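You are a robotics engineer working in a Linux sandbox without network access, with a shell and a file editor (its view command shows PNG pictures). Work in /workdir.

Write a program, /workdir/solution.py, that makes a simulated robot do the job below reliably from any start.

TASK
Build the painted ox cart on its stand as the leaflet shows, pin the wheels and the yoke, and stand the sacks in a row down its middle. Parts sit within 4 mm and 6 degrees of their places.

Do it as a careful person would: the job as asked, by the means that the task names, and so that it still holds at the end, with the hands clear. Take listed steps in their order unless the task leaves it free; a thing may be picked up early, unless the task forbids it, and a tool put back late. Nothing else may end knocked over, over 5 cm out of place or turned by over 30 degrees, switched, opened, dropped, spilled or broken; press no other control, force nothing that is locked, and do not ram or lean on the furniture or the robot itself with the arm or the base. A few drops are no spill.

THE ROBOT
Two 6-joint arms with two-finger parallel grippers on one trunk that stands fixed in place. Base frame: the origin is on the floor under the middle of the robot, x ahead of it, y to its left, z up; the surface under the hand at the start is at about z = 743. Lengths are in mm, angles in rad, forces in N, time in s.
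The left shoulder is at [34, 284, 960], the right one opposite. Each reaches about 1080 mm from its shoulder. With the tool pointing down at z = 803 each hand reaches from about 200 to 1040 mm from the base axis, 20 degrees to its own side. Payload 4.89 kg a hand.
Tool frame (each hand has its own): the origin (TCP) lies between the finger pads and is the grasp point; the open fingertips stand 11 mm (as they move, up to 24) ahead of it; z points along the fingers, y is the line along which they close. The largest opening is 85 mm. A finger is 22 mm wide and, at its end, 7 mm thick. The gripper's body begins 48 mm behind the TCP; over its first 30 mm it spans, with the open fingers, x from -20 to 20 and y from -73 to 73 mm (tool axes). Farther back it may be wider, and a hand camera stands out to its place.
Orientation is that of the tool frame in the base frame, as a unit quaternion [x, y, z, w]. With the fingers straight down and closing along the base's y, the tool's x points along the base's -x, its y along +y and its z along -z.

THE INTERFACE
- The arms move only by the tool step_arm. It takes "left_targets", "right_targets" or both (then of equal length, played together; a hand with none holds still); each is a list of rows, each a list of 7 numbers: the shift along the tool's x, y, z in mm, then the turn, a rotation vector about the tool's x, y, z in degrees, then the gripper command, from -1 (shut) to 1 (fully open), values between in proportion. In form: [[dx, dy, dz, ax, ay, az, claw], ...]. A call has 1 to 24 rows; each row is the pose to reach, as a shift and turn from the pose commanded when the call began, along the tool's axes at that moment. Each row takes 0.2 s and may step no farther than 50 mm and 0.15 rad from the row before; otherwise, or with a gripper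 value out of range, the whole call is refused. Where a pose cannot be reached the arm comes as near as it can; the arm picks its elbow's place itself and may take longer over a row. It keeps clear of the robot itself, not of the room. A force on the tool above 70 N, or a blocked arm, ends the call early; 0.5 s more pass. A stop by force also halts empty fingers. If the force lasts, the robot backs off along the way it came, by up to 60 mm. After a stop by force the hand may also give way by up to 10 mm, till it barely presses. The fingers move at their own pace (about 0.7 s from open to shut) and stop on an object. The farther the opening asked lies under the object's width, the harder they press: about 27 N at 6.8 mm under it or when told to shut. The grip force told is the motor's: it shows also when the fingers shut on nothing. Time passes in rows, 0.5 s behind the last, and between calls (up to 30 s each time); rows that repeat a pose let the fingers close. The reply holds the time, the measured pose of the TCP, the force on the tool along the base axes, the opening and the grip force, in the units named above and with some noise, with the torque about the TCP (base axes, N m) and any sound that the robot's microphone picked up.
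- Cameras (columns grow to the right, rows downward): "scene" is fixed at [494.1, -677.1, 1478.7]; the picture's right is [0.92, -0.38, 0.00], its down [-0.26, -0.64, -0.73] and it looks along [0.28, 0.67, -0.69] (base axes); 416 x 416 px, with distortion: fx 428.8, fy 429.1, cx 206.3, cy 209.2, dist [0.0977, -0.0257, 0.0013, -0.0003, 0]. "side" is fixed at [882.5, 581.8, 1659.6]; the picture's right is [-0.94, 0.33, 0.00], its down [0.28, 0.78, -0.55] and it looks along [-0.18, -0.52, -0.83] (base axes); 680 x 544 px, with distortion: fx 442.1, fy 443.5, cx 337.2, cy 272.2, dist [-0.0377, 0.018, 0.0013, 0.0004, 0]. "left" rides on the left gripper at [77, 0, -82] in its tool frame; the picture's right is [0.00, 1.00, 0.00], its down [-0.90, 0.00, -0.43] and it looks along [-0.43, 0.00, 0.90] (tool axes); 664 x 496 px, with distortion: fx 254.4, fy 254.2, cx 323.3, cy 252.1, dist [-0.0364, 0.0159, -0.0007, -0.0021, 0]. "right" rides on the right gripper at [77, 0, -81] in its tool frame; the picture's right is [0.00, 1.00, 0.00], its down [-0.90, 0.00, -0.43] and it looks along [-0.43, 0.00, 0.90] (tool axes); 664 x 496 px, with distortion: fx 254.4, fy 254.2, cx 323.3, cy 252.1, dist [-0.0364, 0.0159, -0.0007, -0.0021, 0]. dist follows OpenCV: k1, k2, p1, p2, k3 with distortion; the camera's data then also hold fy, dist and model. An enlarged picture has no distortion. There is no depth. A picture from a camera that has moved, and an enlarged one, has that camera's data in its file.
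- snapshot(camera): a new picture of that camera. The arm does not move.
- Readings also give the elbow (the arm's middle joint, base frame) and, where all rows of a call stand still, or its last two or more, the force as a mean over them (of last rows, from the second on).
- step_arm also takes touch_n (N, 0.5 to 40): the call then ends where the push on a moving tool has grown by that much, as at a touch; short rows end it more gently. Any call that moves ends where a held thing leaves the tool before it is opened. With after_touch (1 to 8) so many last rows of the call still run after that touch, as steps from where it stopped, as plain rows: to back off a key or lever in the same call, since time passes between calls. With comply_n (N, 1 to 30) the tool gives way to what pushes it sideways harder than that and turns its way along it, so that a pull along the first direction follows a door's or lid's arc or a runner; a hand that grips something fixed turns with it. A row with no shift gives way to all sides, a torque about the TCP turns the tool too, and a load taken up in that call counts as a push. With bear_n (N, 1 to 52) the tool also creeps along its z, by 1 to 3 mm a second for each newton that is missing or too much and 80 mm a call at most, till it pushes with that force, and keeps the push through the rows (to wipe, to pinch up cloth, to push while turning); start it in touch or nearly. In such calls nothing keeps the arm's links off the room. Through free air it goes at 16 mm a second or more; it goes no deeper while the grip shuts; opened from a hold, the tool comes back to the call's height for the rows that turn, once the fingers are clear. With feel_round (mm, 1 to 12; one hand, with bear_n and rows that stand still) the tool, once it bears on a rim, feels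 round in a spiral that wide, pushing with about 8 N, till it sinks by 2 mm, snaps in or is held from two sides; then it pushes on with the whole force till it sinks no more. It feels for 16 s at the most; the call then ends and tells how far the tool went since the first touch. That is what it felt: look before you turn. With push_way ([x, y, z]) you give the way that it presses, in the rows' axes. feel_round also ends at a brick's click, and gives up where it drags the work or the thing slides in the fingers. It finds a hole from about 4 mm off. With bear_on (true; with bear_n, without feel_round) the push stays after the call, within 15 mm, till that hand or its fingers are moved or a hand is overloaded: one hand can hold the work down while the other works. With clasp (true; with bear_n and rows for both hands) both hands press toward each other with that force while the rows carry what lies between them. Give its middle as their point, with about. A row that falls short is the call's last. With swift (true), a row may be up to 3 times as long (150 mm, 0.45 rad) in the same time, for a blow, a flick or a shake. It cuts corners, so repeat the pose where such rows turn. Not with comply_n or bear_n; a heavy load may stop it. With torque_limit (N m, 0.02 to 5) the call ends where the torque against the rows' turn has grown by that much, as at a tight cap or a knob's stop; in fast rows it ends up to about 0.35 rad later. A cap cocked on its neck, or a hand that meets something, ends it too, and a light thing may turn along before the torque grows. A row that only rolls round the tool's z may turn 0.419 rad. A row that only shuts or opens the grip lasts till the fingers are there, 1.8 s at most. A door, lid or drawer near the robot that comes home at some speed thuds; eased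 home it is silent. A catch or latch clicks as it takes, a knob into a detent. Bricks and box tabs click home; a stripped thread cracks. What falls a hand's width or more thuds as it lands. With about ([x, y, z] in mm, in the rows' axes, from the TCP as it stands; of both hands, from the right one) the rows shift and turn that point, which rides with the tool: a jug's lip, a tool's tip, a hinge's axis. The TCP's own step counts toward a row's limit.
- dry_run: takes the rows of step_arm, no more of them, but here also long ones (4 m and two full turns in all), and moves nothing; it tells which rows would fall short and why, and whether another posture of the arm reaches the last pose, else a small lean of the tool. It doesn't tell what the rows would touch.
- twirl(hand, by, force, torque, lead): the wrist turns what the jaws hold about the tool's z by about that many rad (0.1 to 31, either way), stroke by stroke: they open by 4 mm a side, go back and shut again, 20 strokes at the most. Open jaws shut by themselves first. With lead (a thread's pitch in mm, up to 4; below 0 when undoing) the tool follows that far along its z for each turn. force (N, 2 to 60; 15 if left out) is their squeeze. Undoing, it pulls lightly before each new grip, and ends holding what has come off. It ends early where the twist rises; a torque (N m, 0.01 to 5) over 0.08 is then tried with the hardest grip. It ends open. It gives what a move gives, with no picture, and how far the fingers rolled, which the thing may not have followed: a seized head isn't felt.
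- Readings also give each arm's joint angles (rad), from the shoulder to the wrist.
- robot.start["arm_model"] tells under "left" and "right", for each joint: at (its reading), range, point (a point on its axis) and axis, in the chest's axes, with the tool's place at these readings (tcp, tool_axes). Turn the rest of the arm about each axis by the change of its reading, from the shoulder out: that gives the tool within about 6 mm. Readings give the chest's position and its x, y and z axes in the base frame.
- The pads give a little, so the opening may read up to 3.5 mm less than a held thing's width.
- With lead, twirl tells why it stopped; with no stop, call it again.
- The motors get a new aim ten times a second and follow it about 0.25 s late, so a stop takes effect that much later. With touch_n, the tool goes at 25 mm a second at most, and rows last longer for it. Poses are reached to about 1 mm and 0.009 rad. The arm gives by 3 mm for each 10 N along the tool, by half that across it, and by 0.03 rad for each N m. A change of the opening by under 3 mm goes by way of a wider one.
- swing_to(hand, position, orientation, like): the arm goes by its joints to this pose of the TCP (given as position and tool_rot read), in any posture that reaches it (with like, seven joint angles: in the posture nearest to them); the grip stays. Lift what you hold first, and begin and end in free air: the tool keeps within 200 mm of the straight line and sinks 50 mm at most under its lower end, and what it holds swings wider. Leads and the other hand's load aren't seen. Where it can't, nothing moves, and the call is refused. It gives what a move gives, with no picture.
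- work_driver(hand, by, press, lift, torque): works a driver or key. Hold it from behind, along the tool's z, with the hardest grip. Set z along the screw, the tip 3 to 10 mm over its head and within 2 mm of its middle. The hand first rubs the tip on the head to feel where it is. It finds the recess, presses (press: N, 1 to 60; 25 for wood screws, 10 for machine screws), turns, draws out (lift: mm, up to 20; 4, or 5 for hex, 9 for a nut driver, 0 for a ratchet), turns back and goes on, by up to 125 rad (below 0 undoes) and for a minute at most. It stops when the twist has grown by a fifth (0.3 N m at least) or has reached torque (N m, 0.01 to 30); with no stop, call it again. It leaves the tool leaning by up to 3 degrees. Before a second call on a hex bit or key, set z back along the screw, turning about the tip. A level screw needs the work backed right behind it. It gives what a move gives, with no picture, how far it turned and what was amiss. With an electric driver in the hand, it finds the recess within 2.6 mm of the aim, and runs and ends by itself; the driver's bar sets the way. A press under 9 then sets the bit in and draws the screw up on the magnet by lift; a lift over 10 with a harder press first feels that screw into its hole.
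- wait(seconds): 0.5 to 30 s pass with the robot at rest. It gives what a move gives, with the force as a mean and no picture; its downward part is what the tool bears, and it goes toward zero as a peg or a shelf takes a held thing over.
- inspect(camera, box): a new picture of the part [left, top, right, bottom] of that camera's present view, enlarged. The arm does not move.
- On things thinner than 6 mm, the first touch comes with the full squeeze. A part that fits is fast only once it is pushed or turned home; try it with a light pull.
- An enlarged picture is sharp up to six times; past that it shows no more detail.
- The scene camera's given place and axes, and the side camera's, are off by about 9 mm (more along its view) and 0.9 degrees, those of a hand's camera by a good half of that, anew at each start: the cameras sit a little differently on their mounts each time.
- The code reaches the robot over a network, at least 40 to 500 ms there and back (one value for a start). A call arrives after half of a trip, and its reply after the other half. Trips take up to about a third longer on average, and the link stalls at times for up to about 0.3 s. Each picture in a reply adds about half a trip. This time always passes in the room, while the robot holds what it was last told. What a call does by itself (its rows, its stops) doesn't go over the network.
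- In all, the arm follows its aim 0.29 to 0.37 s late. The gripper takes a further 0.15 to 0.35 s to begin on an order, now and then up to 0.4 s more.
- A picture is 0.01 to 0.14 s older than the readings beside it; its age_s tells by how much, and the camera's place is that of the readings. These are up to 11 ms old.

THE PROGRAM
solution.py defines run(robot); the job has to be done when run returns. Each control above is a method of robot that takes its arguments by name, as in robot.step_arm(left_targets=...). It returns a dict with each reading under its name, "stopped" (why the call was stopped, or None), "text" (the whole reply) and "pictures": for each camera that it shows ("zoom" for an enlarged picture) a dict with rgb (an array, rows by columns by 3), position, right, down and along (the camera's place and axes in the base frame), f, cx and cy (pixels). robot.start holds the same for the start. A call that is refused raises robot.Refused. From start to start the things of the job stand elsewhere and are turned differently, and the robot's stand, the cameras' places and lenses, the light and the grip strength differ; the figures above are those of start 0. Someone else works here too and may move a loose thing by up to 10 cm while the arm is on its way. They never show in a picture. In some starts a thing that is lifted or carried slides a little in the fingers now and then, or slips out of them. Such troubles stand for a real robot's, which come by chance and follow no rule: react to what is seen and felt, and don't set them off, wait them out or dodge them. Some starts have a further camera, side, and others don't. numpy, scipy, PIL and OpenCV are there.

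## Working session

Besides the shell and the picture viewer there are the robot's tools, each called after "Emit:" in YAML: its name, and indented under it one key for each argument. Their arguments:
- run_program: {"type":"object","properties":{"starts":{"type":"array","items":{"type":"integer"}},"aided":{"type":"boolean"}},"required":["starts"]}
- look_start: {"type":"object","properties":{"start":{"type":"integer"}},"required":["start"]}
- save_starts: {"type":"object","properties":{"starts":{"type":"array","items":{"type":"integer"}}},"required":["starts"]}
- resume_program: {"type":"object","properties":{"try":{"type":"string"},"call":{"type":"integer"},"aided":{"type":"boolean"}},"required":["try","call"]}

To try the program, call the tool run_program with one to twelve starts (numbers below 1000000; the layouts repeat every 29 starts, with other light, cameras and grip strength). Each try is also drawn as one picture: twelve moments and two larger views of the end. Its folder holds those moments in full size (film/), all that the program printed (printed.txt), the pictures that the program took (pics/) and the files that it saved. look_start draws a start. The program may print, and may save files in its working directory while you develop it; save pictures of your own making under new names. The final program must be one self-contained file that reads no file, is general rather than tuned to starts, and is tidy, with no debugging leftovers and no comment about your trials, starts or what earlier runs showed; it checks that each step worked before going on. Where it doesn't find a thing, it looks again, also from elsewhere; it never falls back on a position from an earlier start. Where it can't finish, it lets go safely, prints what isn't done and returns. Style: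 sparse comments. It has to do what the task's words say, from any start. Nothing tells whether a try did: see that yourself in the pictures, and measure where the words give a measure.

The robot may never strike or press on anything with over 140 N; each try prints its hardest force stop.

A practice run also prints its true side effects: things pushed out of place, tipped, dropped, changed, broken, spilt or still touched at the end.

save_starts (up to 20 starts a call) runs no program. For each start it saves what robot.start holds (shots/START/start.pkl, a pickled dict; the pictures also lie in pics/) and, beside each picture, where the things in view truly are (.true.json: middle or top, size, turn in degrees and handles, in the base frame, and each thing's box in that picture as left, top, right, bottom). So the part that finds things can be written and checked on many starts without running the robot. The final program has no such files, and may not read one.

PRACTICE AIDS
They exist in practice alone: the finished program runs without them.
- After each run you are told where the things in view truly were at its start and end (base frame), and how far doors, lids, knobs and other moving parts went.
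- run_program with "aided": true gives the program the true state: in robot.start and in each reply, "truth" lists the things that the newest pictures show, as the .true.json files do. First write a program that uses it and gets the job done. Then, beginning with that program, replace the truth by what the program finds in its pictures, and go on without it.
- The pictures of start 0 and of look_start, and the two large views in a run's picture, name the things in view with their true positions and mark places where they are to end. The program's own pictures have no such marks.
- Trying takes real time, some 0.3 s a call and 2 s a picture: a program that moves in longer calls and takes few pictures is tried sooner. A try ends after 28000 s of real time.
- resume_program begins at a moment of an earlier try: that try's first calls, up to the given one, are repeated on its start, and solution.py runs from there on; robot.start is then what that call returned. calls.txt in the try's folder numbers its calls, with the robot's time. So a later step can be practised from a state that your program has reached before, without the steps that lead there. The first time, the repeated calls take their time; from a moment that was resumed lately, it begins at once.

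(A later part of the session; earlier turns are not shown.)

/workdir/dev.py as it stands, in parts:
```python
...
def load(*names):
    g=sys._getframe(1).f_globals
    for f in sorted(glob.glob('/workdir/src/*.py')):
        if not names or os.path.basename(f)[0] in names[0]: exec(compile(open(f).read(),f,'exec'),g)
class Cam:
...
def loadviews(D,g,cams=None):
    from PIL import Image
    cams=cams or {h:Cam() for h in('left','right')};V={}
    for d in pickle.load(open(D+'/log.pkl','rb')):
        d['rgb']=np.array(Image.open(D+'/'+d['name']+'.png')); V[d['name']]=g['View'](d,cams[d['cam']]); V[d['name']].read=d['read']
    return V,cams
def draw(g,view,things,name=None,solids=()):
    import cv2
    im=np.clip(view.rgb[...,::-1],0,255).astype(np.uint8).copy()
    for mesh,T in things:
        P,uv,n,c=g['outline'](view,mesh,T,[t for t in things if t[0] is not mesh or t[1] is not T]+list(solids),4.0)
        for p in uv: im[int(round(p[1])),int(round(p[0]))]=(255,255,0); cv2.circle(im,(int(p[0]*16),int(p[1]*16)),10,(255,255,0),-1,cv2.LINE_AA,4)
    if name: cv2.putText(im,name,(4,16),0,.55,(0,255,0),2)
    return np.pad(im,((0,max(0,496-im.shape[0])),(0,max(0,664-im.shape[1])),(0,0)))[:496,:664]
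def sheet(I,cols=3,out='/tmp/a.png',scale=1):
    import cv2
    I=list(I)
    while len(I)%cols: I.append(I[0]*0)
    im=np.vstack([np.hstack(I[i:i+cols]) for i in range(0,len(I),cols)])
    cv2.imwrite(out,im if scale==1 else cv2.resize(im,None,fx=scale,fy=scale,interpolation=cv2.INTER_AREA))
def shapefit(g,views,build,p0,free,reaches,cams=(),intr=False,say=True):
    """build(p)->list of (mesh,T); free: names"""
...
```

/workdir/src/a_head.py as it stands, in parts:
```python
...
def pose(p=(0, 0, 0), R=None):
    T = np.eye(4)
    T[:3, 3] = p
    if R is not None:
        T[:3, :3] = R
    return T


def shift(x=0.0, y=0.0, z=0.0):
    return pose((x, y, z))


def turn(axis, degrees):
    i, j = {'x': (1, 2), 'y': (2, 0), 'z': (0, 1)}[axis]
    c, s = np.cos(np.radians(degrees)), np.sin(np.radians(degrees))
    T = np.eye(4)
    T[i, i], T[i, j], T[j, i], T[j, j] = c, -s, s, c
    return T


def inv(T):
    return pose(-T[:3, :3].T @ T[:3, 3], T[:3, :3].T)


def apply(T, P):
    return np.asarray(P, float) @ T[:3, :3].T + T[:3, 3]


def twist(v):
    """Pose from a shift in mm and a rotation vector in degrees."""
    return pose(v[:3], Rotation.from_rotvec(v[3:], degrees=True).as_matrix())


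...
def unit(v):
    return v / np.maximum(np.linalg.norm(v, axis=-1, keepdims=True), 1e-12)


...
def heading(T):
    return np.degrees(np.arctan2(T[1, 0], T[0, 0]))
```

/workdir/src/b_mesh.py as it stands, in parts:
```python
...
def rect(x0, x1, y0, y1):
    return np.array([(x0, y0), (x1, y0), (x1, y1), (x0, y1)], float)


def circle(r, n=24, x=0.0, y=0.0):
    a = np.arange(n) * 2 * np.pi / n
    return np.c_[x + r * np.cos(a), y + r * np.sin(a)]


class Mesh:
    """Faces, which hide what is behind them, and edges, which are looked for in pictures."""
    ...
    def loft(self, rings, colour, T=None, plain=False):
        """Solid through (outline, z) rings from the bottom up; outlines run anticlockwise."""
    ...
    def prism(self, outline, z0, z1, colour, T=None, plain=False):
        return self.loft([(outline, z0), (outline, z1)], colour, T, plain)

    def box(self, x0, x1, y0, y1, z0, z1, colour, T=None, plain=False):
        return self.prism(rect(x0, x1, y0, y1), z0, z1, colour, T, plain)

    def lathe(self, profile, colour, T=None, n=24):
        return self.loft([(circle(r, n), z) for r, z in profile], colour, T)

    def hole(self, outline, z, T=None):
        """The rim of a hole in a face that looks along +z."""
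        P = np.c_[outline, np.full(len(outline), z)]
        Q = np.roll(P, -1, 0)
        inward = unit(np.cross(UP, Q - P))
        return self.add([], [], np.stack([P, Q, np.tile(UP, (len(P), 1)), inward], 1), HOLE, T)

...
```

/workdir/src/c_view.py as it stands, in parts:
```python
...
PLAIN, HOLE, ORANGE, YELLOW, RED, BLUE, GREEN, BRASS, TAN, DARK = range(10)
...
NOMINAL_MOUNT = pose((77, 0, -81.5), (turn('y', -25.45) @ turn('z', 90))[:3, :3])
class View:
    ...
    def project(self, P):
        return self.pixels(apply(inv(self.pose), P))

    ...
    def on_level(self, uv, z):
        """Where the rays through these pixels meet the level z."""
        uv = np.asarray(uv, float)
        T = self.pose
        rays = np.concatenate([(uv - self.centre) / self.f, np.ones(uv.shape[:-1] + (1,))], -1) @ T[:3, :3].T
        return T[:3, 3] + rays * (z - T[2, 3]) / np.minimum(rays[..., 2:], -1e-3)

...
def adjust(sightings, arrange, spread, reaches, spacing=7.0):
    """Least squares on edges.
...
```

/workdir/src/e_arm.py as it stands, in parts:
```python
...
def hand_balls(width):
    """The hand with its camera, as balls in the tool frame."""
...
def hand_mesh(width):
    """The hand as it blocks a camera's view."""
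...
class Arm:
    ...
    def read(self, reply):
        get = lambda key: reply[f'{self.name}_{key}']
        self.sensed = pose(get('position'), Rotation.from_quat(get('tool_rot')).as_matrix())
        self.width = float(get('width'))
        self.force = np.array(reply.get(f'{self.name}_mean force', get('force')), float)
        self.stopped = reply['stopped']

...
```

View /tmp/m4.png

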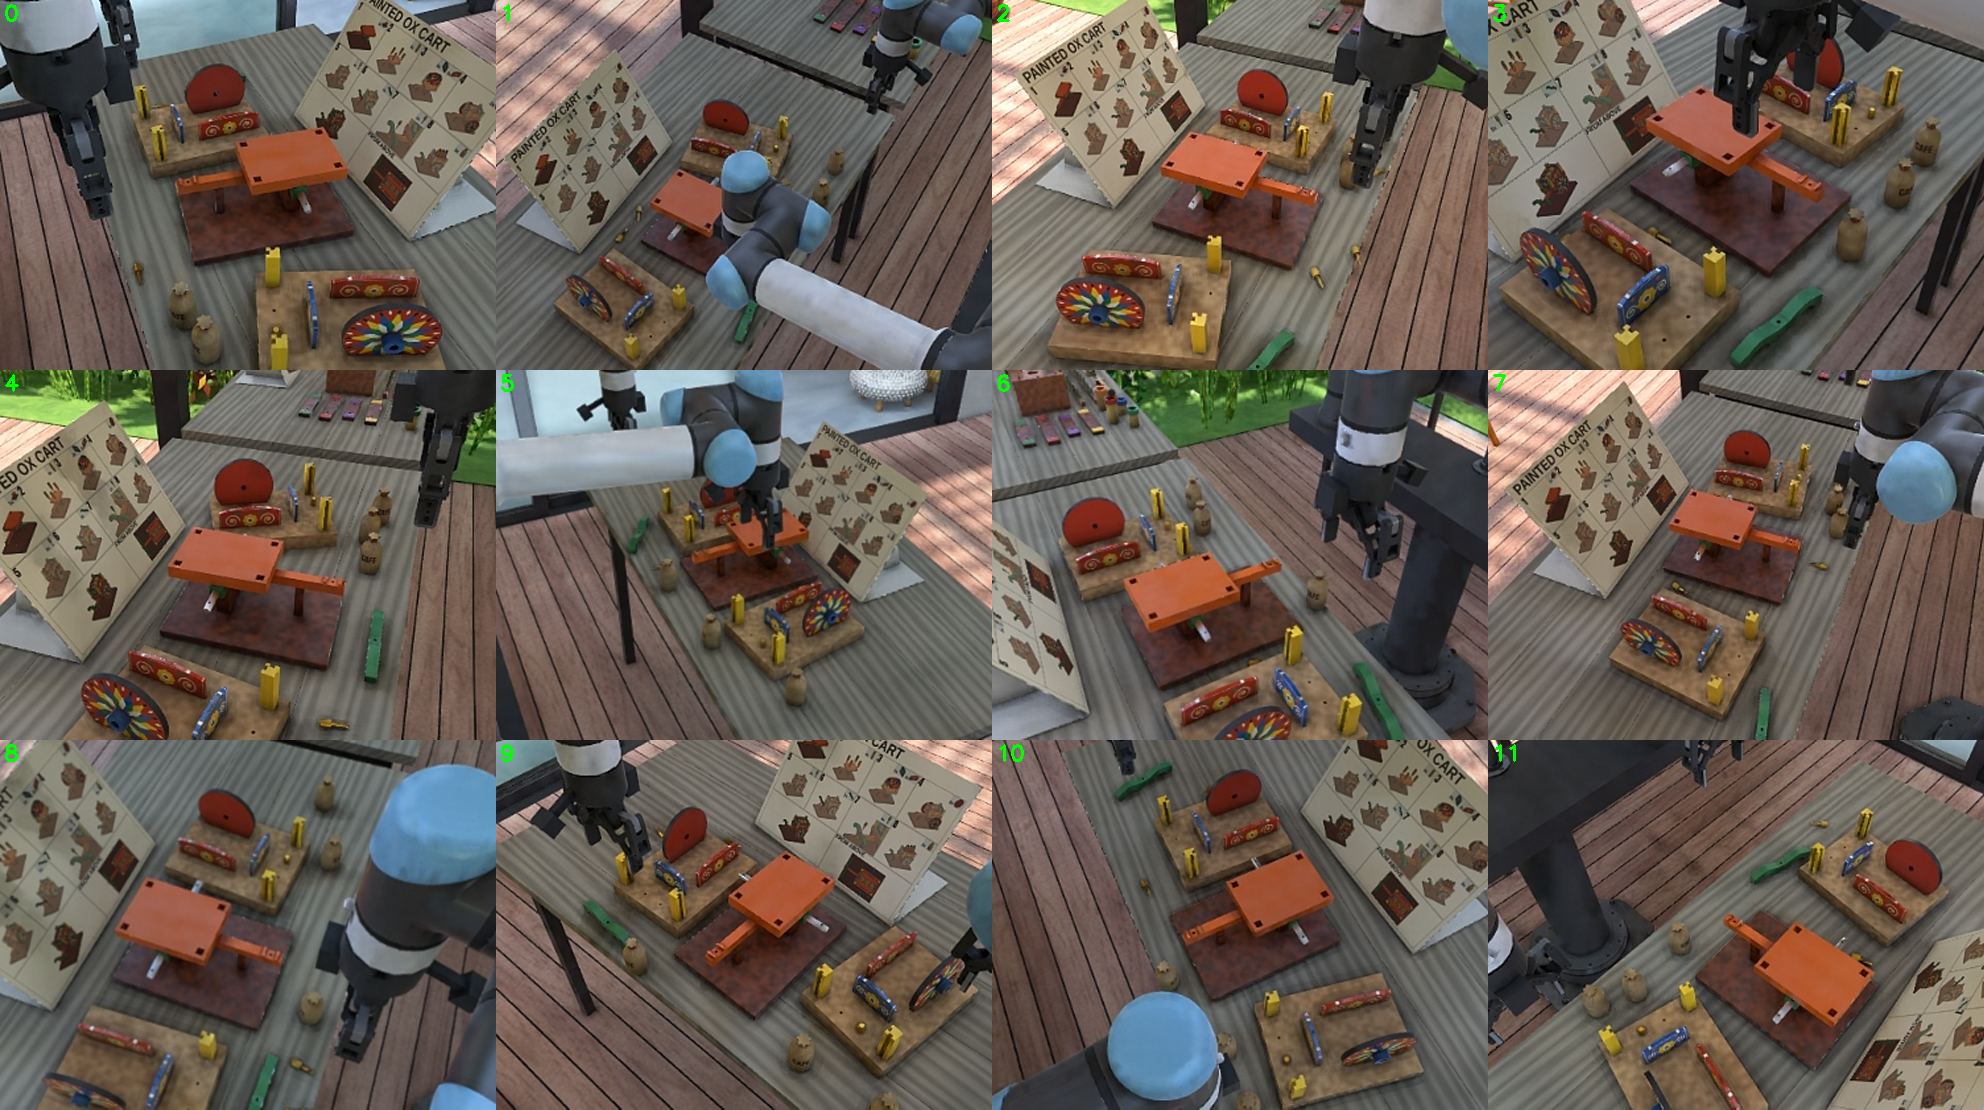

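```bash
cd /workdir && cat > src/d_parts.py <<'E'
# ---------------------------------------------------------------- the parts
# Cart frame: origin on the middle of the bed, x away from the tongue. Rack frame: origin on the
# board between its stakes, x along the board.

TABLE = 743.0
BED_HEIGHT, RACK_HEIGHT = 120.0, 32.0
AXLE_Z, PIN_Y, YOKE_X, TONGUE_Z = -35.0, 96.0, -180.0, -22.0
UPRIGHT = turn('x', 90)


def block(x0, x1, y0, y1, z0, z1, T=None, round_=False):
    middle = shift((x0 + x1) / 2, (y0 + y1) / 2, (z0 + z1) / 2)
    return middle if T is None else T @ middle, ((x1 - x0) / 2, (y1 - y0) / 2, (z1 - z0) / 2), round_


def drum(r, z0, z1, T=None):
    return block(-r, r, -r, r, z0, z1, T, True)


def stand_mesh():
    mesh = Mesh().box(-83, 83, -61, 61, -22, 0, ORANGE).box(-200, -83, -9, 9, -40, -22, ORANGE)
    for x, y in itertools.product((-70, 70), (-48, 48)):
        mesh.hole(rect(x - 6.3, x + 6.3, y - 6.3, y + 6.3), 0)
    for x in (YOKE_X - 12, YOKE_X + 12):
        mesh.box(x - 2.25, x + 2.25, -9, 9, -22, -17.5, PLAIN)
    mesh.hole(circle(2.65, 12, YOKE_X), TONGUE_Z).box(-12, 12, -61, 61, -48, -22, GREEN)
    for side in (1, -1):
        mesh.lathe([(6, 61), (6, 106), (4, 109)], PLAIN, shift(z=AXLE_Z) @ turn('x', -90 * side))
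        mesh.hole(circle(2.5, 12, 0, side * PIN_Y), AXLE_Z + 5.75)
    return mesh.box(-195, 90, -105, 105, -120, -106, PLAIN)
E
cat > /tmp/c1.py <<'E'
from dev import *; load('abcde')
g=globals()
V,cams=loadviews('runs/009_start0',g)
for n,v in V.items():
    v.blockers=[(hand_mesh(round(w)),T) for T,w in v.read.values()]
M=stand_mesh()
S0=shift(849,8,863)@turn('z',-8)
vs=[V[n] for n in 'c0 c1 c2 c3 d0 d1 d2 d3'.split()]
def arrange(x):
    cams['left'].error=twist(x[6:12]);cams['right'].error=twist(x[12:18]);cams['right'].offset=shift(*x[18:21])
    return [S0@twist(x[:6])]*len(vs)
t=time.time()
x,C,sup,n=adjust([(v,M,()) for v in vs],arrange,[10,10,3,.3,.3,3]+[3,3,5,.6,.6,.6]*2+[2,2,2],[6,4,2,1,.5,.3])
print(time.time()-t,x,np.sqrt(np.diag(C)),sup,n,sep='\n'); S=S0@twist(x[:6]);print(S[:3,3],heading(S))
pickle.dump((cams,S),open('/tmp/cal9.pkl','wb'))
sheet([draw(g,v,[(M,S)]) for v in vs[1:7]],out='/tmp/m5.png')
E
./py /tmp/c1.py
```

```text
0.2906606197357178
[-0.22 -1.32  0.04 -0.05 -0.01 -0.29  0.9  -0.44  4.6  -0.34  0.82 -0.19 -4.11  3.95 -2.54 -0.17  0.68 -0.   -0.36  0.38 -0.11]
[0.1  0.08 0.48 0.06 0.05 0.06 0.21 0.34 0.43 0.07 0.05 0.06 0.26 0.39 0.44 0.07 0.06 0.06 0.16 0.1  0.69]
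0.9343636631965637
3852
[848.6    6.72 863.04] -8.294070378297153
```

View /tmp/m5.png

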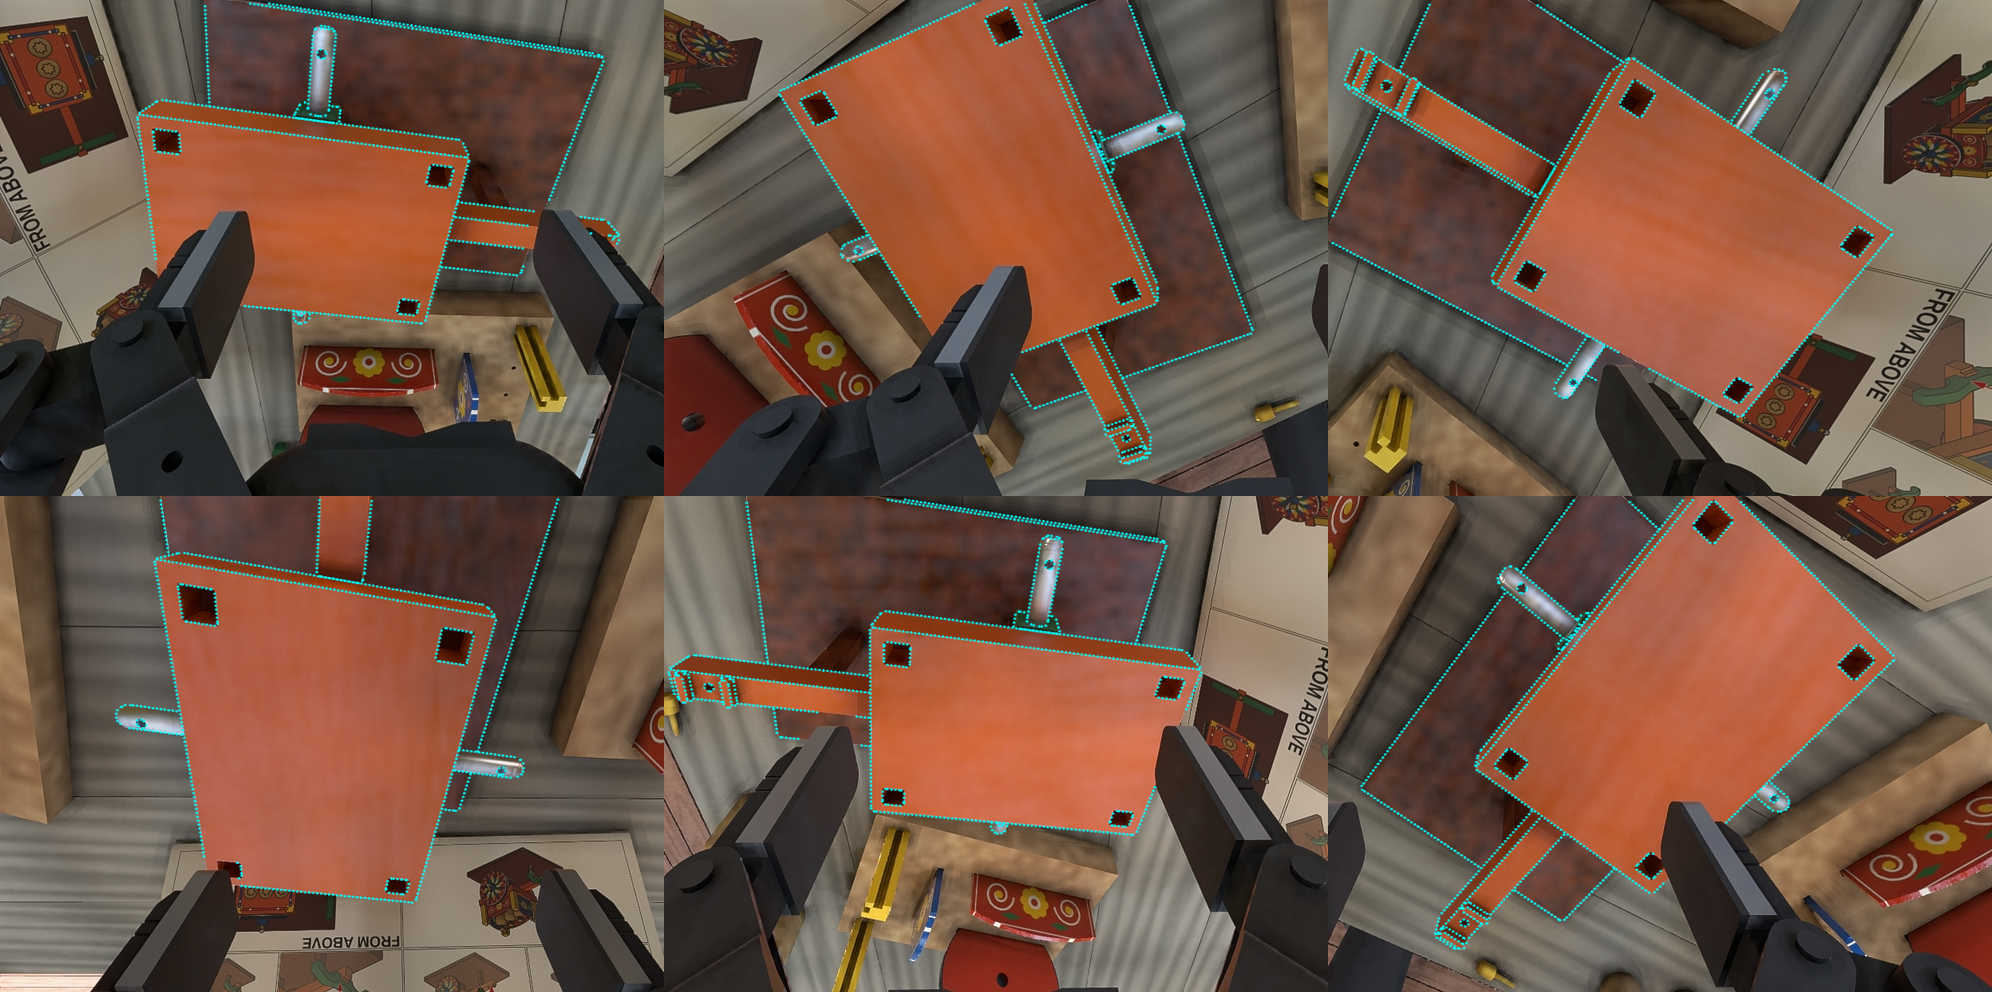

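```bash
cd /workdir && cat > /tmp/c2.py <<'E'
from dev import *; load('abcde')
from types import SimpleNamespace as NS
g=globals()
cams,S=pickle.load(open('/tmp/cal9.pkl','rb'))
V,cams=loadviews('runs/009_start0',g,cams)
for n,v in V.items():
    v.blockers=[(hand_mesh(round(w)),cams[h].offset@T) for h,(T,w) in v.read.items()]
class Rel:  # view relative to left tool
    pass
def rel(v):
    import copy
    w=copy.copy(v);L=inv(v.read['left'][0]);c=Cam();c.offset=L@v.camera.offset;c.error=v.camera.error;w.camera=c
    w.blockers=[(m,L@T) for m,T in v.blockers];return w
def P(o): return twist(np.array([o.x,o.y,o.z,o.a,o.b,o.c]))
def stake(p):
    o=NS(**p);s,w,d=o.s,o.w,o.d
    st=Mesh().prism(np.array([(-s,-s),(s,-s),(s,-w),(d,-w),(d,w),(s,w),(s,s),(w,s),(w,d),(-w,d),(-w,s),(-s,s)]),0,o.sh,YELLOW)
    sq=lambda h:rect(-h,h,-h,h)
    st.loft([(sq(o.t0),-o.tl),(sq(o.t),-o.tl+o.tc),(sq(o.t),0)],PLAIN)
    return [(st,P(o)@shift(z=70)@turn('y',180)@turn('z',-90))]
I=[]
vs=[rel(V[n]) for n in('sta','stb','stownz')]
p=dict(x=0,y=0,z=0,a=0,b=0,c=0,s=10,w=3.6,d=4.8,sh=70,t=6,t0=4.5,tl=17,tc=3)
p=shapefit(g,vs,stake,p,list('xyzabc'),[3,2,1]);p=shapefit(g,vs,stake,p,list(p),[1,.7,.4,.3,.2]);I+=[draw(g,v,stake(p)) for v in vs]
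def gate(p):
    o=NS(**p);x=np.linspace(1,-1,13)
    ring=lambda L,z0:np.r_[[(-L,o.ch),(-L+o.cw,z0),(L-o.cw,z0),(L,o.ch)],np.c_[x*L,o.h1-(o.h1-o.h0)*x*x]]
    return [(Mesh().prism(ring(o.L,0),-o.t,o.t,BLUE,UPRIGHT),P(o)@shift(z=69)@turn('y',180))]
vs=[rel(V[n]) for n in('gaa','gab','gaownz')]
p=dict(x=0,y=0,z=0,a=0,b=0,c=0,L=42.3,t=3,h0=56,h1=66,ch=3,cw=2)
p=shapefit(g,vs,gate,p,list('xyzabc'),[3,2,1]);p=shapefit(g,vs,gate,p,list(p),[1,.7,.4,.3,.2]);I+=[draw(g,v,gate(p)) for v in vs]
def wheel(p):
    o=NS(**p)
    wh=Mesh().lathe([(o.wr,0),(o.wr,o.wt)],PLAIN,n=64).lathe([(o.hubr,o.wt),(o.hubr,o.hubt)],BLUE).hole(circle(o.bore,20),o.hubt).hole(circle(o.bore0,20),0,turn('x',180))
    return [(wh,P(o)@turn('x',-90))]
vs=[rel(V[n]) for n in('yoa','yob','yoownz')]
p=dict(x=-41,y=-5,z=14,a=0,b=0,c=0,wr=65,wt=10,hubr=14,hubt=24,bore=6.4,bore0=6.4)
p=shapefit(g,vs,wheel,p,list('xyzac'),[8,5,3,2,1]);p=shapefit(g,vs,wheel,p,[k for k in p if k not in('b',)],[1,.7,.4,.3,.2]);I+=[draw(g,v,wheel(p)) for v in vs]
sheet(I,out='/tmp/m6.png')
E
./py /tmp/c2.py
```

```text
median |res| px 0.7 [0.66, 0.75, 0.92]
{'x': -0.6, 'y': -0.51, 'z': -0.79, 'a': -0.37, 'b': -0.56, 'c': 1.04} []
median |res| px 0.28 [0.26, 0.28, 0.54]
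{'x': -0.4, 'y': -0.57, 'z': -0.83, 'a': -0.4, 'b': -0.66, 'c': 0.13, 's': 9.9, 'w': 3.57, 'd': 5.22, 'sh': 69.94, 't': 5.99, 't0': 4.18, 'tl': 17.47, 'tc': 2.54} []
median |res| px 0.49 [0.41, 0.55, 1.04]
{'x': 2.62, 'y': -0.91, 'z': -0.48, 'a': -0.26, 'b': -0.17, 'c': -0.11} []
median |res| px 0.14 [0.06, 0.2, 0.52]
{'x': 2.6, 'y': -0.94, 'z': -0.55, 'a': -0.38, 'b': -0.17, 'c': -0.03, 'L': 42.41, 't': 2.89, 'h0': 55.81, 'h1': 65.8, 'ch': 2.88, 'cw': 1.98} []
median |res| px 0.64 [0.56, 0.63, 1.16]
{'x': -41.18, 'y': -5.58, 'z': 12.94, 'a': -0.21, 'c': 0.12} []
median |res| px 0.15 [0.13, 0.13, 0.23]
{'x': -41.19, 'y': -5.48, 'z': 13.0, 'a': -0.23, 'c': 0.13, 'wr': 64.85, 'wt': 9.25, 'hubr': 13.98, 'hubt': 24.12, 'bore': 6.4, 'bore0': 6.52} []
```

View /tmp/m6.png

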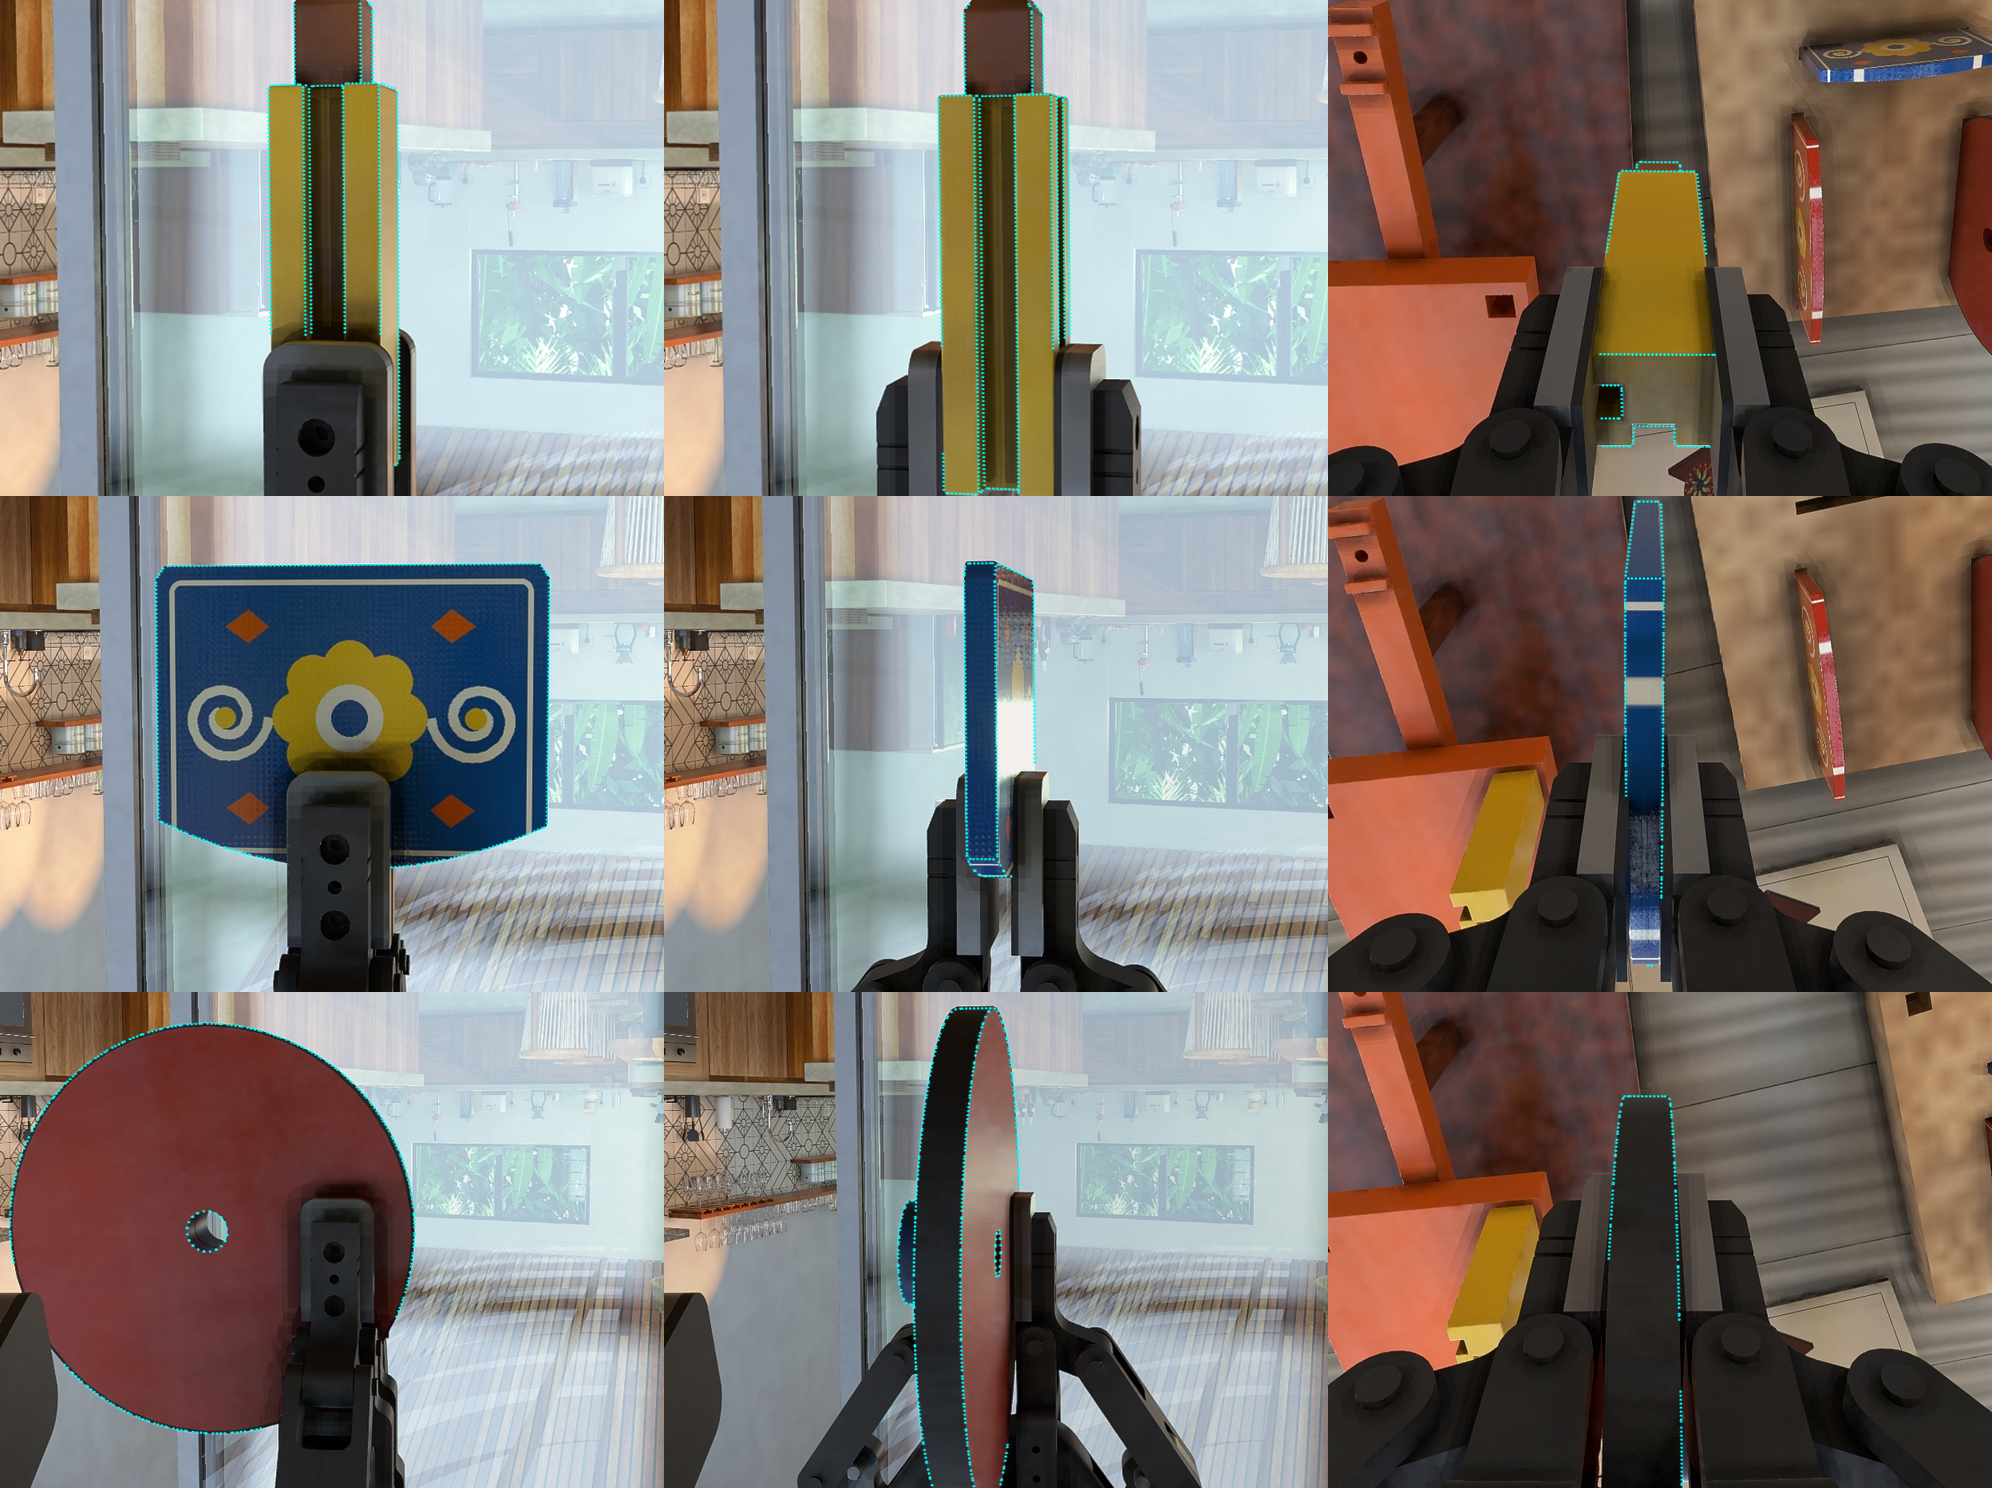

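```bash
cd /workdir && cat > /tmp/c3.py <<'E'
from dev import *; load('abcde')
from types import SimpleNamespace as NS
g=globals()
cams,S=pickle.load(open('/tmp/cal9.pkl','rb'))
V,cams=loadviews('runs/009_start0',g,cams)
V6,_=loadviews('runs/006_start0',g,cams)
V5,_=loadviews('runs/005_start0',g,cams)
print(list(V6),list(V5))
I=[]
def rel(v):
    import copy
    w=copy.copy(v);L=inv(v.read['left'][0]);c=Cam();c.offset=L@v.camera.offset;c.error=v.camera.error;w.camera=c
    w.blockers=[];return w
def housing(p):
    o=NS(**p)
    m=Mesh().box(-o.w,o.w,-o.h,o.h,o.z0,o.z1,PLAIN,NOMINAL_MOUNT@shift(o.dx,o.dy,0))
    m.box(o.bx0,o.bx1,-o.by,o.by,o.bz0,o.bz1,PLAIN)
    return [(m,np.eye(4))]
p=dict(w=21,h=13,z0=-27,z1=-2,dx=0,dy=0,bx0=-62,bx1=-30,by=16,bz0=-125,bz1=-88)
vs=[rel(V[n]) for n in('g0z','g1z','g2z')]
p=shapefit(g,vs,housing,p,list(p),[8,5,3,2,1]);I+=[draw(g,v,housing(p)) for v in vs[:2]]
import cv2
for k,v in enumerate(vs[:2]):
    B=hand_balls(85);l=apply(inv(v.pose),B[:,:3])
    for u,r in zip(v.project(B[:,:3]),B[:,3]*v.f/l[:,2]): cv2.circle(I[k],(int(u[0]),int(u[1])),int(r),(0,0,255),1)
def sack(p):
    o=NS(**p)
    m=Mesh().lathe([(o.r0,0),(o.r1,o.z1),(o.r2,o.z2),(o.r3,o.z3),(o.r4,o.z4),(o.r5,o.z5),(o.r6,o.z6)],TAN)
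    return [(m,shift(o.x,o.y,743)),(m,shift(o.x2,o.y2,743))]
p=dict(x=593,y=-164,x2=0,y2=0,r0=17,r1=20,z1=4,r2=20,z2=48,r3=15,z3=58,r4=7,z4=66,r5=7,z5=70,r6=11,z6=82)
v=V['k0'];print(v.on_level([[135,355],[350,340]],825))
a=v.on_level([[135,355],[350,340]],825);p.update(x=a[1,0],y=a[1,1],x2=a[0,0],y2=a[0,1])
vs=[V['k0'],V['k1'],V5['k0a']]
for v in vs: v.blockers=[(hand_mesh(85),v.pose@inv(v.camera.error)@inv(NOMINAL_MOUNT))]
p=shapefit(g,vs,sack,p,'x y x2 y2'.split(),[6,4,2]);p=shapefit(g,vs,sack,p,list(p),[2,1,1,.5]);I+=[draw(g,v,sack(p)) for v in vs[:1]]
def pin(p):
    o=NS(**p)
    m=Mesh().lathe([(o.r0,-o.L),(o.r,-o.L+o.c),(o.r,0)],BRASS,n=16).lathe([(o.R,0),(o.R,o.h1),(o.R1,o.h)],BRASS)
    return [(m,shift(o.x,o.y,o.z)@turn('z',o.yaw)@turn('y',o.tilt))]
vs=[V6[n] for n in V6 if n[0]=='p']
v=V6['p0a'];a=v.on_level([[306,140],[314,360]],749);print(a);d=a[1]-a[0];c=a[0]+unit(d)*27
p=dict(x=c[0],y=c[1],z=749,yaw=np.degrees(np.arctan2(d[1],d[0])),tilt=90,r0=1.2,r=2.2,c=4,L=27,R=6,h1=13,R1=4.5,h=16)
p=shapefit(g,vs,pin,p,'x y z yaw tilt'.split(),[3,2,1]);p=shapefit(g,vs,pin,p,[k for k in p if k!='z'],[1,.5,.3]);I+=[draw(g,v,pin(p)) for v in vs[-1:]]
def yoke(p):
    o=NS(**p);t=np.linspace(0,1,9)
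    low=[(o.n,o.nz),(o.n,0),(o.a0,0)]+[(o.a0+(o.a1-o.a0)*(1-np.cos(np.pi*k))/2,o.ah*np.sin(np.pi*k)**o.e) for k in t[1:-1]]+[(o.a1,0),(o.L0,0),(o.L,o.Lz),(o.t1,o.h1),(o.t2,o.h2),(o.t3,o.h3),(o.n,o.h4)]
    low=np.array(low);ring=np.r_[low,low[::-1]*[-1,1]]
    m=Mesh().prism(ring,-o.w,o.w,GREEN,UPRIGHT).hole(circle(o.hr,12),o.h4)
    return [(m,shift(o.x,o.y,743)@turn('z',o.yaw))]
vs=[V6[n] for n in V6 if n[0]=='y']
p=dict(x=863,y=435,yaw=6,n=9.5,nz=8,a0=22,a1=64,ah=12,e=1,L0=74,L=79,Lz=12,t1=66,h1=21,t2=45,h2=26,t3=25,h3=22,h4=18,w=9,hr=2.7)
p=shapefit(g,vs,yoke,p,'x y yaw'.split(),[4,3]);p=shapefit(g,vs,yoke,p,list(p),[3,2,2,1,1,.5]);I+=[draw(g,v,yoke(p)) for v in vs[1:3]]
sheet(I,out='/tmp/m7.png')
E
./py /tmp/c3.py
```

```text
['s0', 's0z', 's0h', 's0a', 's1', 's1z', 's1h', 's2', 's2z', 's2t', 's3', 's3z', 's3h', 's3a', 's4', 's4z', 's4h', 's4a', 's5', 's5z', 's5t', 's6', 's6z', 's6t', 'r0', 'r0a', 'r0b', 'r0c', 'r0d', 'r0e', 'r0f', 'r1', 'r1a', 'y0', 'y0a', 'y0b', 'p0', 'p0a'] ['s0', 's0z', 's0h', 's0a', 's1', 's1z', 's1h', 's1a', 's2', 's2t', 's3', 's3a', 's4', 's4a', 's5', 's5t', 'r0', 'r0a', 'r0b', 'r0c', 'r0d', 'r0e', 'r0f', 'r1', 'r1a', 'y0', 'y0a', 'y0b', 'p0', 'p0a', 'k0', 'k0a', 'rr0', 'rr0a', 'rr0b', 'rr0c']
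median |res| px 0.16 [0.15, 0.16, 0.16]
{'w': 15.68, 'h': 11.79, 'z0': -29.19, 'z1': -5.55, 'dx': 3.07, 'dy': 3.82, 'bx0': -62.18, 'bx1': -31.47, 'by': 15.68, 'bz0': -119.17, 'bz1': -83.85} []
[[ 599.08 -230.29  825.  ]
 [ 587.5  -165.64  825.  ]]
median |res| px 2.24 [2.63, 2.04, 2.03, 2.81, 2.05, 1.96]
{'x': 595.32, 'y': -162.84, 'x2': 608.75, 'y2': -231.46} []
median |res| px 0.5 [0.73, 0.44, 0.46, 0.39, 0.52, 0.57]
{'x': 593.53, 'y': -163.72, 'x2': 606.29, 'y2': -231.55, 'r0': 11.3, 'r1': 20.02, 'z1': 8.06, 'r2': 20.04, 'z2': 52.74, 'r3': 18.53, 'z3': 57.71, 'r4': 7.19, 'z4': 68.63, 'r5': 7.01, 'z5': 69.68, 'r6': 10.44, 'z6': 81.85} []
[[703.18 416.89 749.  ]
 [740.9  393.26 749.  ]]
median |res| px 0.39 [0.37, 0.41]
{'x': 724.89, 'y': 404.15, 'z': 750.99, 'yaw': -30.96, 'tilt': 91.42} []
median |res| px 0.11 [0.47, 0.08]
{'x': 724.85, 'y': 404.24, 'yaw': -30.59, 'tilt': 89.83, 'r0': 1.12, 'r': 2.21, 'c': 2.98, 'L': 25.79, 'R': 6.14, 'h1': 13.79, 'R1': 5.14, 'h': 15.42} []
median |res| px 0.88 [0.61, 1.06]
{'x': 863.76, 'y': 435.18, 'yaw': 6.45} []
median |res| px 0.24 [0.28, 0.23]
{'x': 863.94, 'y': 434.48, 'yaw': 6.47, 'n': 9.64, 'nz': 5.32, 'a0': 23.12, 'a1': 63.02, 'ah': 12.67, 'e': 0.99, 'L0': 75.95, 'L': 78.46, 'Lz': 14.33, 't1': 71.52, 'h1': 17.58, 't2': 46.37, 'h2': 25.49, 't3': 38.11, 'h3': 25.09, 'h4': 16.91, 'w': 9.23, 'hr': 2.39} []
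```

View /tmp/m7.png

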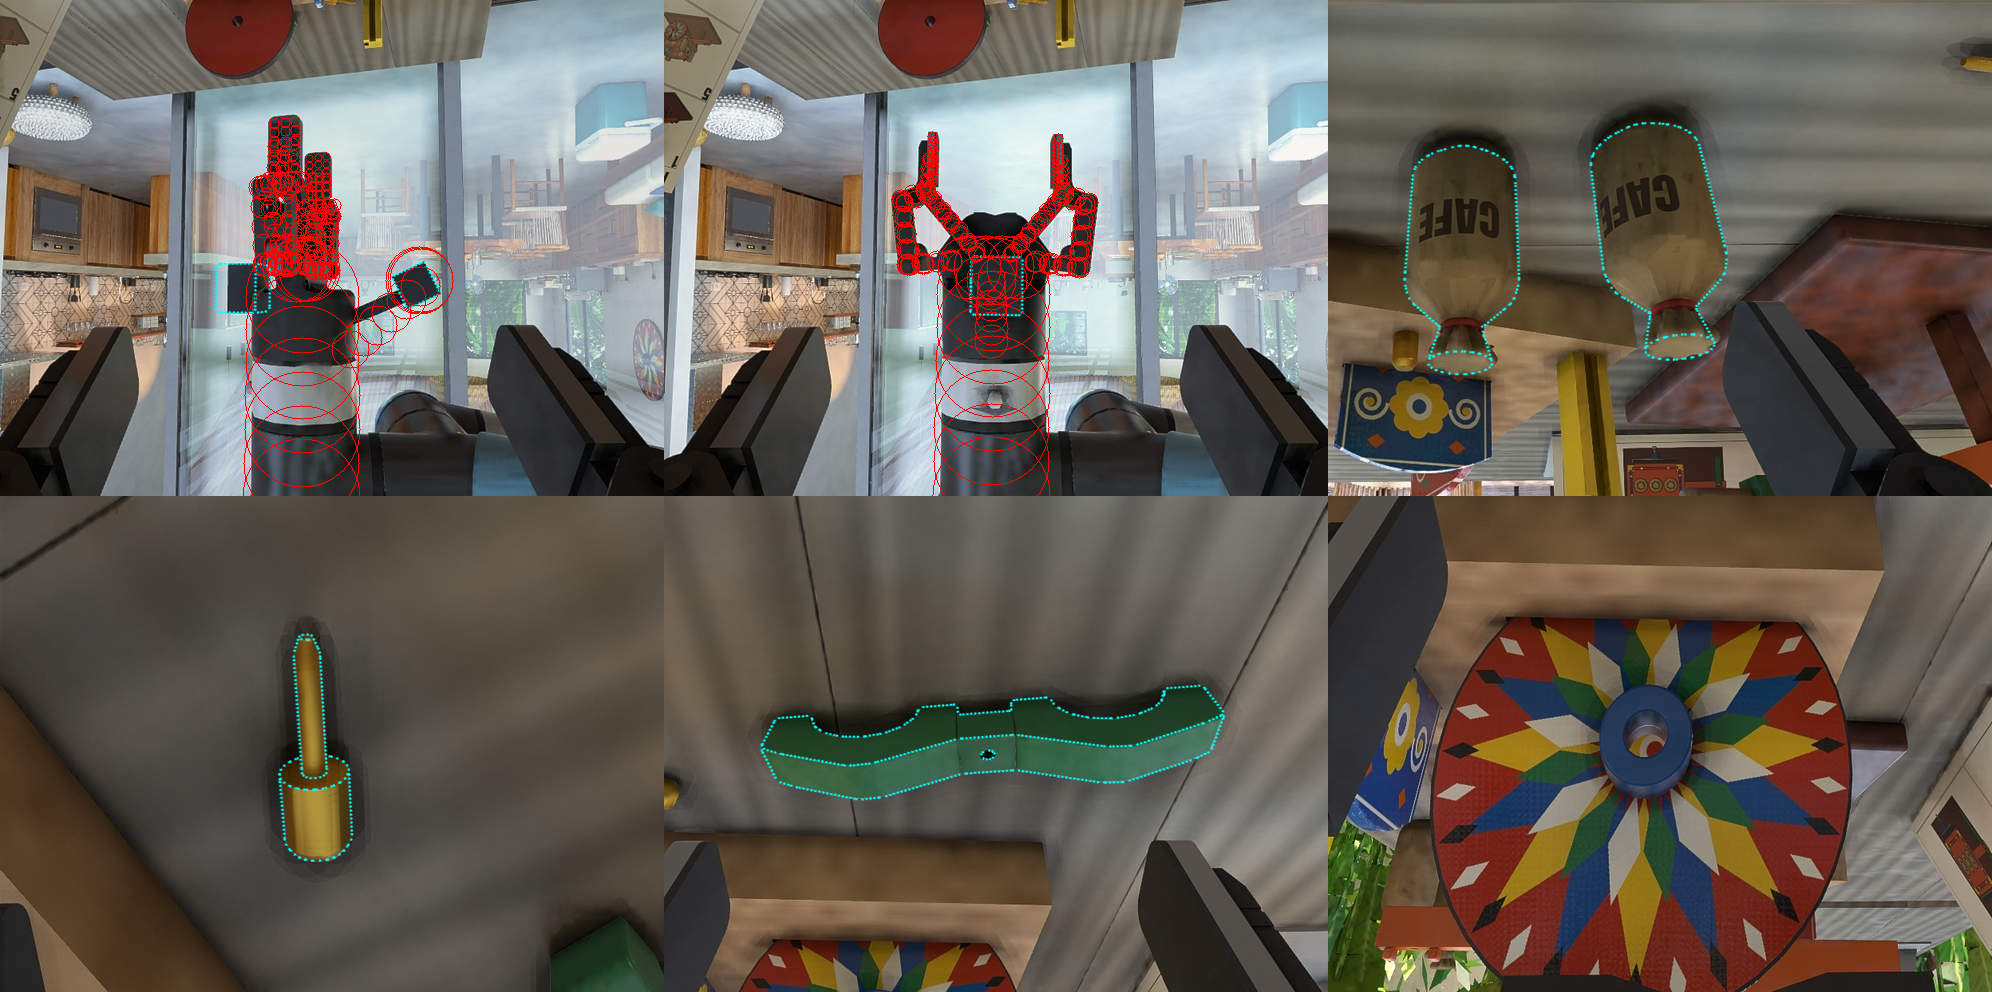

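```bash
cd /workdir && df -h /workdir | tail -1; cat runs/009_start0/printed.txt | head -30; head -12 runs/009_start0/calls.txt | cut -c1-200
./py - <<'E'
import pickle
st=pickle.load(open('/workdir/shots/0/start.pkl','rb'))
print(st.keys()); print(st['arm_model']['left']); print({k:v for k,v in st['pictures']['left'].items() if k!='rgb'})
import json; print(json.load(open('/workdir/runs/009_start0/pics/004_zoom.json')))
E
```

```text
/dev/vda        252G  1.8G   80G   3% /
line [-0.1   0.    0.7  -0.12 -0.11  0.16]
settled [ 0.51  0.28  0.5  -0.34  0.35  0.16]
grip 20.1 [-0.11 -0.09  0.04]
lifted 20.1 [ 0.8 -0.3  0.6]
go right [ 638.56   -3.6  1002.31] None (np.float64(3.114637861158161), np.float64(0.5363377022363635))
hover [ -0.18   0.16 -25.     0.02   0.23  -0.05]
None [ 0.53  0.16  0.5  -0.24 -0.1   0.07] [-0.9  1.3  4.5]
[-0.7   1.28  4.23]
line [ 0.21  0.19 -0.1   0.08  0.08  0.3 ]
settled [ 0.01  0.3   0.4   0.17  0.16 -0.11]
grip 6.0 [ 1.18 -0.14  0.19]
lifted 6.0 [-0.8  0.8 -0.1]
hover [  0.9   -0.04 -24.7   -0.25  -0.4   -0.11]
None [-0.28  0.51  0.1   0.16 -0.   -0.11] [0.3 1.4 6.1]
[-0.37  0.7   6.73]
go left [864. 436. 840.] None (np.float64(3.5242020373412273), np.float64(0.4600021354881274))
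line [ -4.    -0.22 -52.5    0.61  -5.13   0.49]
settled [ -5.78   0.5  -51.6    1.23  -5.91   0.49]
grip 14.1 [-1.28 -2.69  7.73]
lifted 9.3 [-0.3 -0.5 -1.4]
hover [ -4.57   1.43 -74.5   -0.27  -5.76  -0.09]
stopped in row 3 (left hand): the force on the tool changed by as much as was asked; the commanded pose now lies on the row's line, as far along as the tool got [ -4.85   2.1  -74.3   -0.03  -5.97  -0.09] [-0.6 -0.6  2.1]
[ 0.09 -0.29  0.63]
1 2.3 s step_arm
2 6.1 s step_arm
3 6.2 s inspect
4 10.7 s step_arm
5 10.8 s inspect
6 14.5 s step_arm
7 14.6 s inspect
8 20.4 s step_arm
9 24.1 s step_arm
10 24.2 s inspect
11 28.3 s step_arm
12 31.5 s step_arm
dict_keys(['stopped', 'text', 'time', 'left_position', 'left_tool_rot', 'left_force', 'left_wrist_torque', 'left_width', 'left_grasp_force', 'left_joint angles', 'left_elbow', 'right_position', 'right_tool_rot', 'right_force', 'right_wrist_torque', 'right_width', 'right_grasp_force', 'right_joint angles', 'right_elbow', 'chest position', 'chest axes', 'pictures', 'arm_model'])
{'at': [0.19007, 0.29217, 0.0, 1.53188, 1.82404, 1.5708, 0.18989], 'range': [[-2.96706, 2.96706], [-1.65806, 1.95477], [0.0, 0.0], [0.03491, 2.86234], [-1.15192, 4.76475], [-2.96706, 2.96706], [-3.05433, 3.05433]], 'point': [[60.0, 420.0, 0.0], [33.9, 284.5, 0.0], [33.9, 284.5, 0.0], [178.9, 390.0, 407.0], [551.6, 318.3, 308.8], [527.6, 193.6, 308.8], [625.8, 174.7, 208.8]], 'axis': [[0.0, 0.0, -1.0], [0.189, 0.982, 0.0], [0.0, 0.0, 0.0], [0.189, 0.982, 0.0], [-0.189, -0.982, 0.0], [0.982, -0.189, -0.0001], [0.0001, 0.0, 1.0]], 'slides': [False, False, False, False, False, False, False], 'tcp': [625.7, 174.7, 66.7], 'tool_axes': [[-1.0, 0.0002, 0.0001], [0.0002, 1.0, 0.0], [-0.0001, 0.0, -1.0]]}
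{'position': array([ 547.9,  173.8, 1107.7]), 'right': array([ 1.8e-03,  1.0e+00, -5.0e-04]), 'down': array([ 0.9022, -0.0014,  0.4313]), 'along': array([ 0.4313, -0.0013, -0.9022]), 'f': 254.4, 'cx': 323.3, 'cy': 252.1, 'fy': 254.2, 'dist': array([-0.0364,  0.0159, -0.0007, -0.0021,  0.    ]), 'model': 'radial', 'age_s': 0.028}
{'position': [739.2, -41.9, 1026.5], 'right': [0.0037, 1.0, -0.0064], 'down': [0.8137, 0.0007, 0.5812], 'along': [0.5812, -0.0074, -0.8137], 'f': 397.8, 'cx': 215.8, 'cy': 294.2, 'age_s': 0.034}
```

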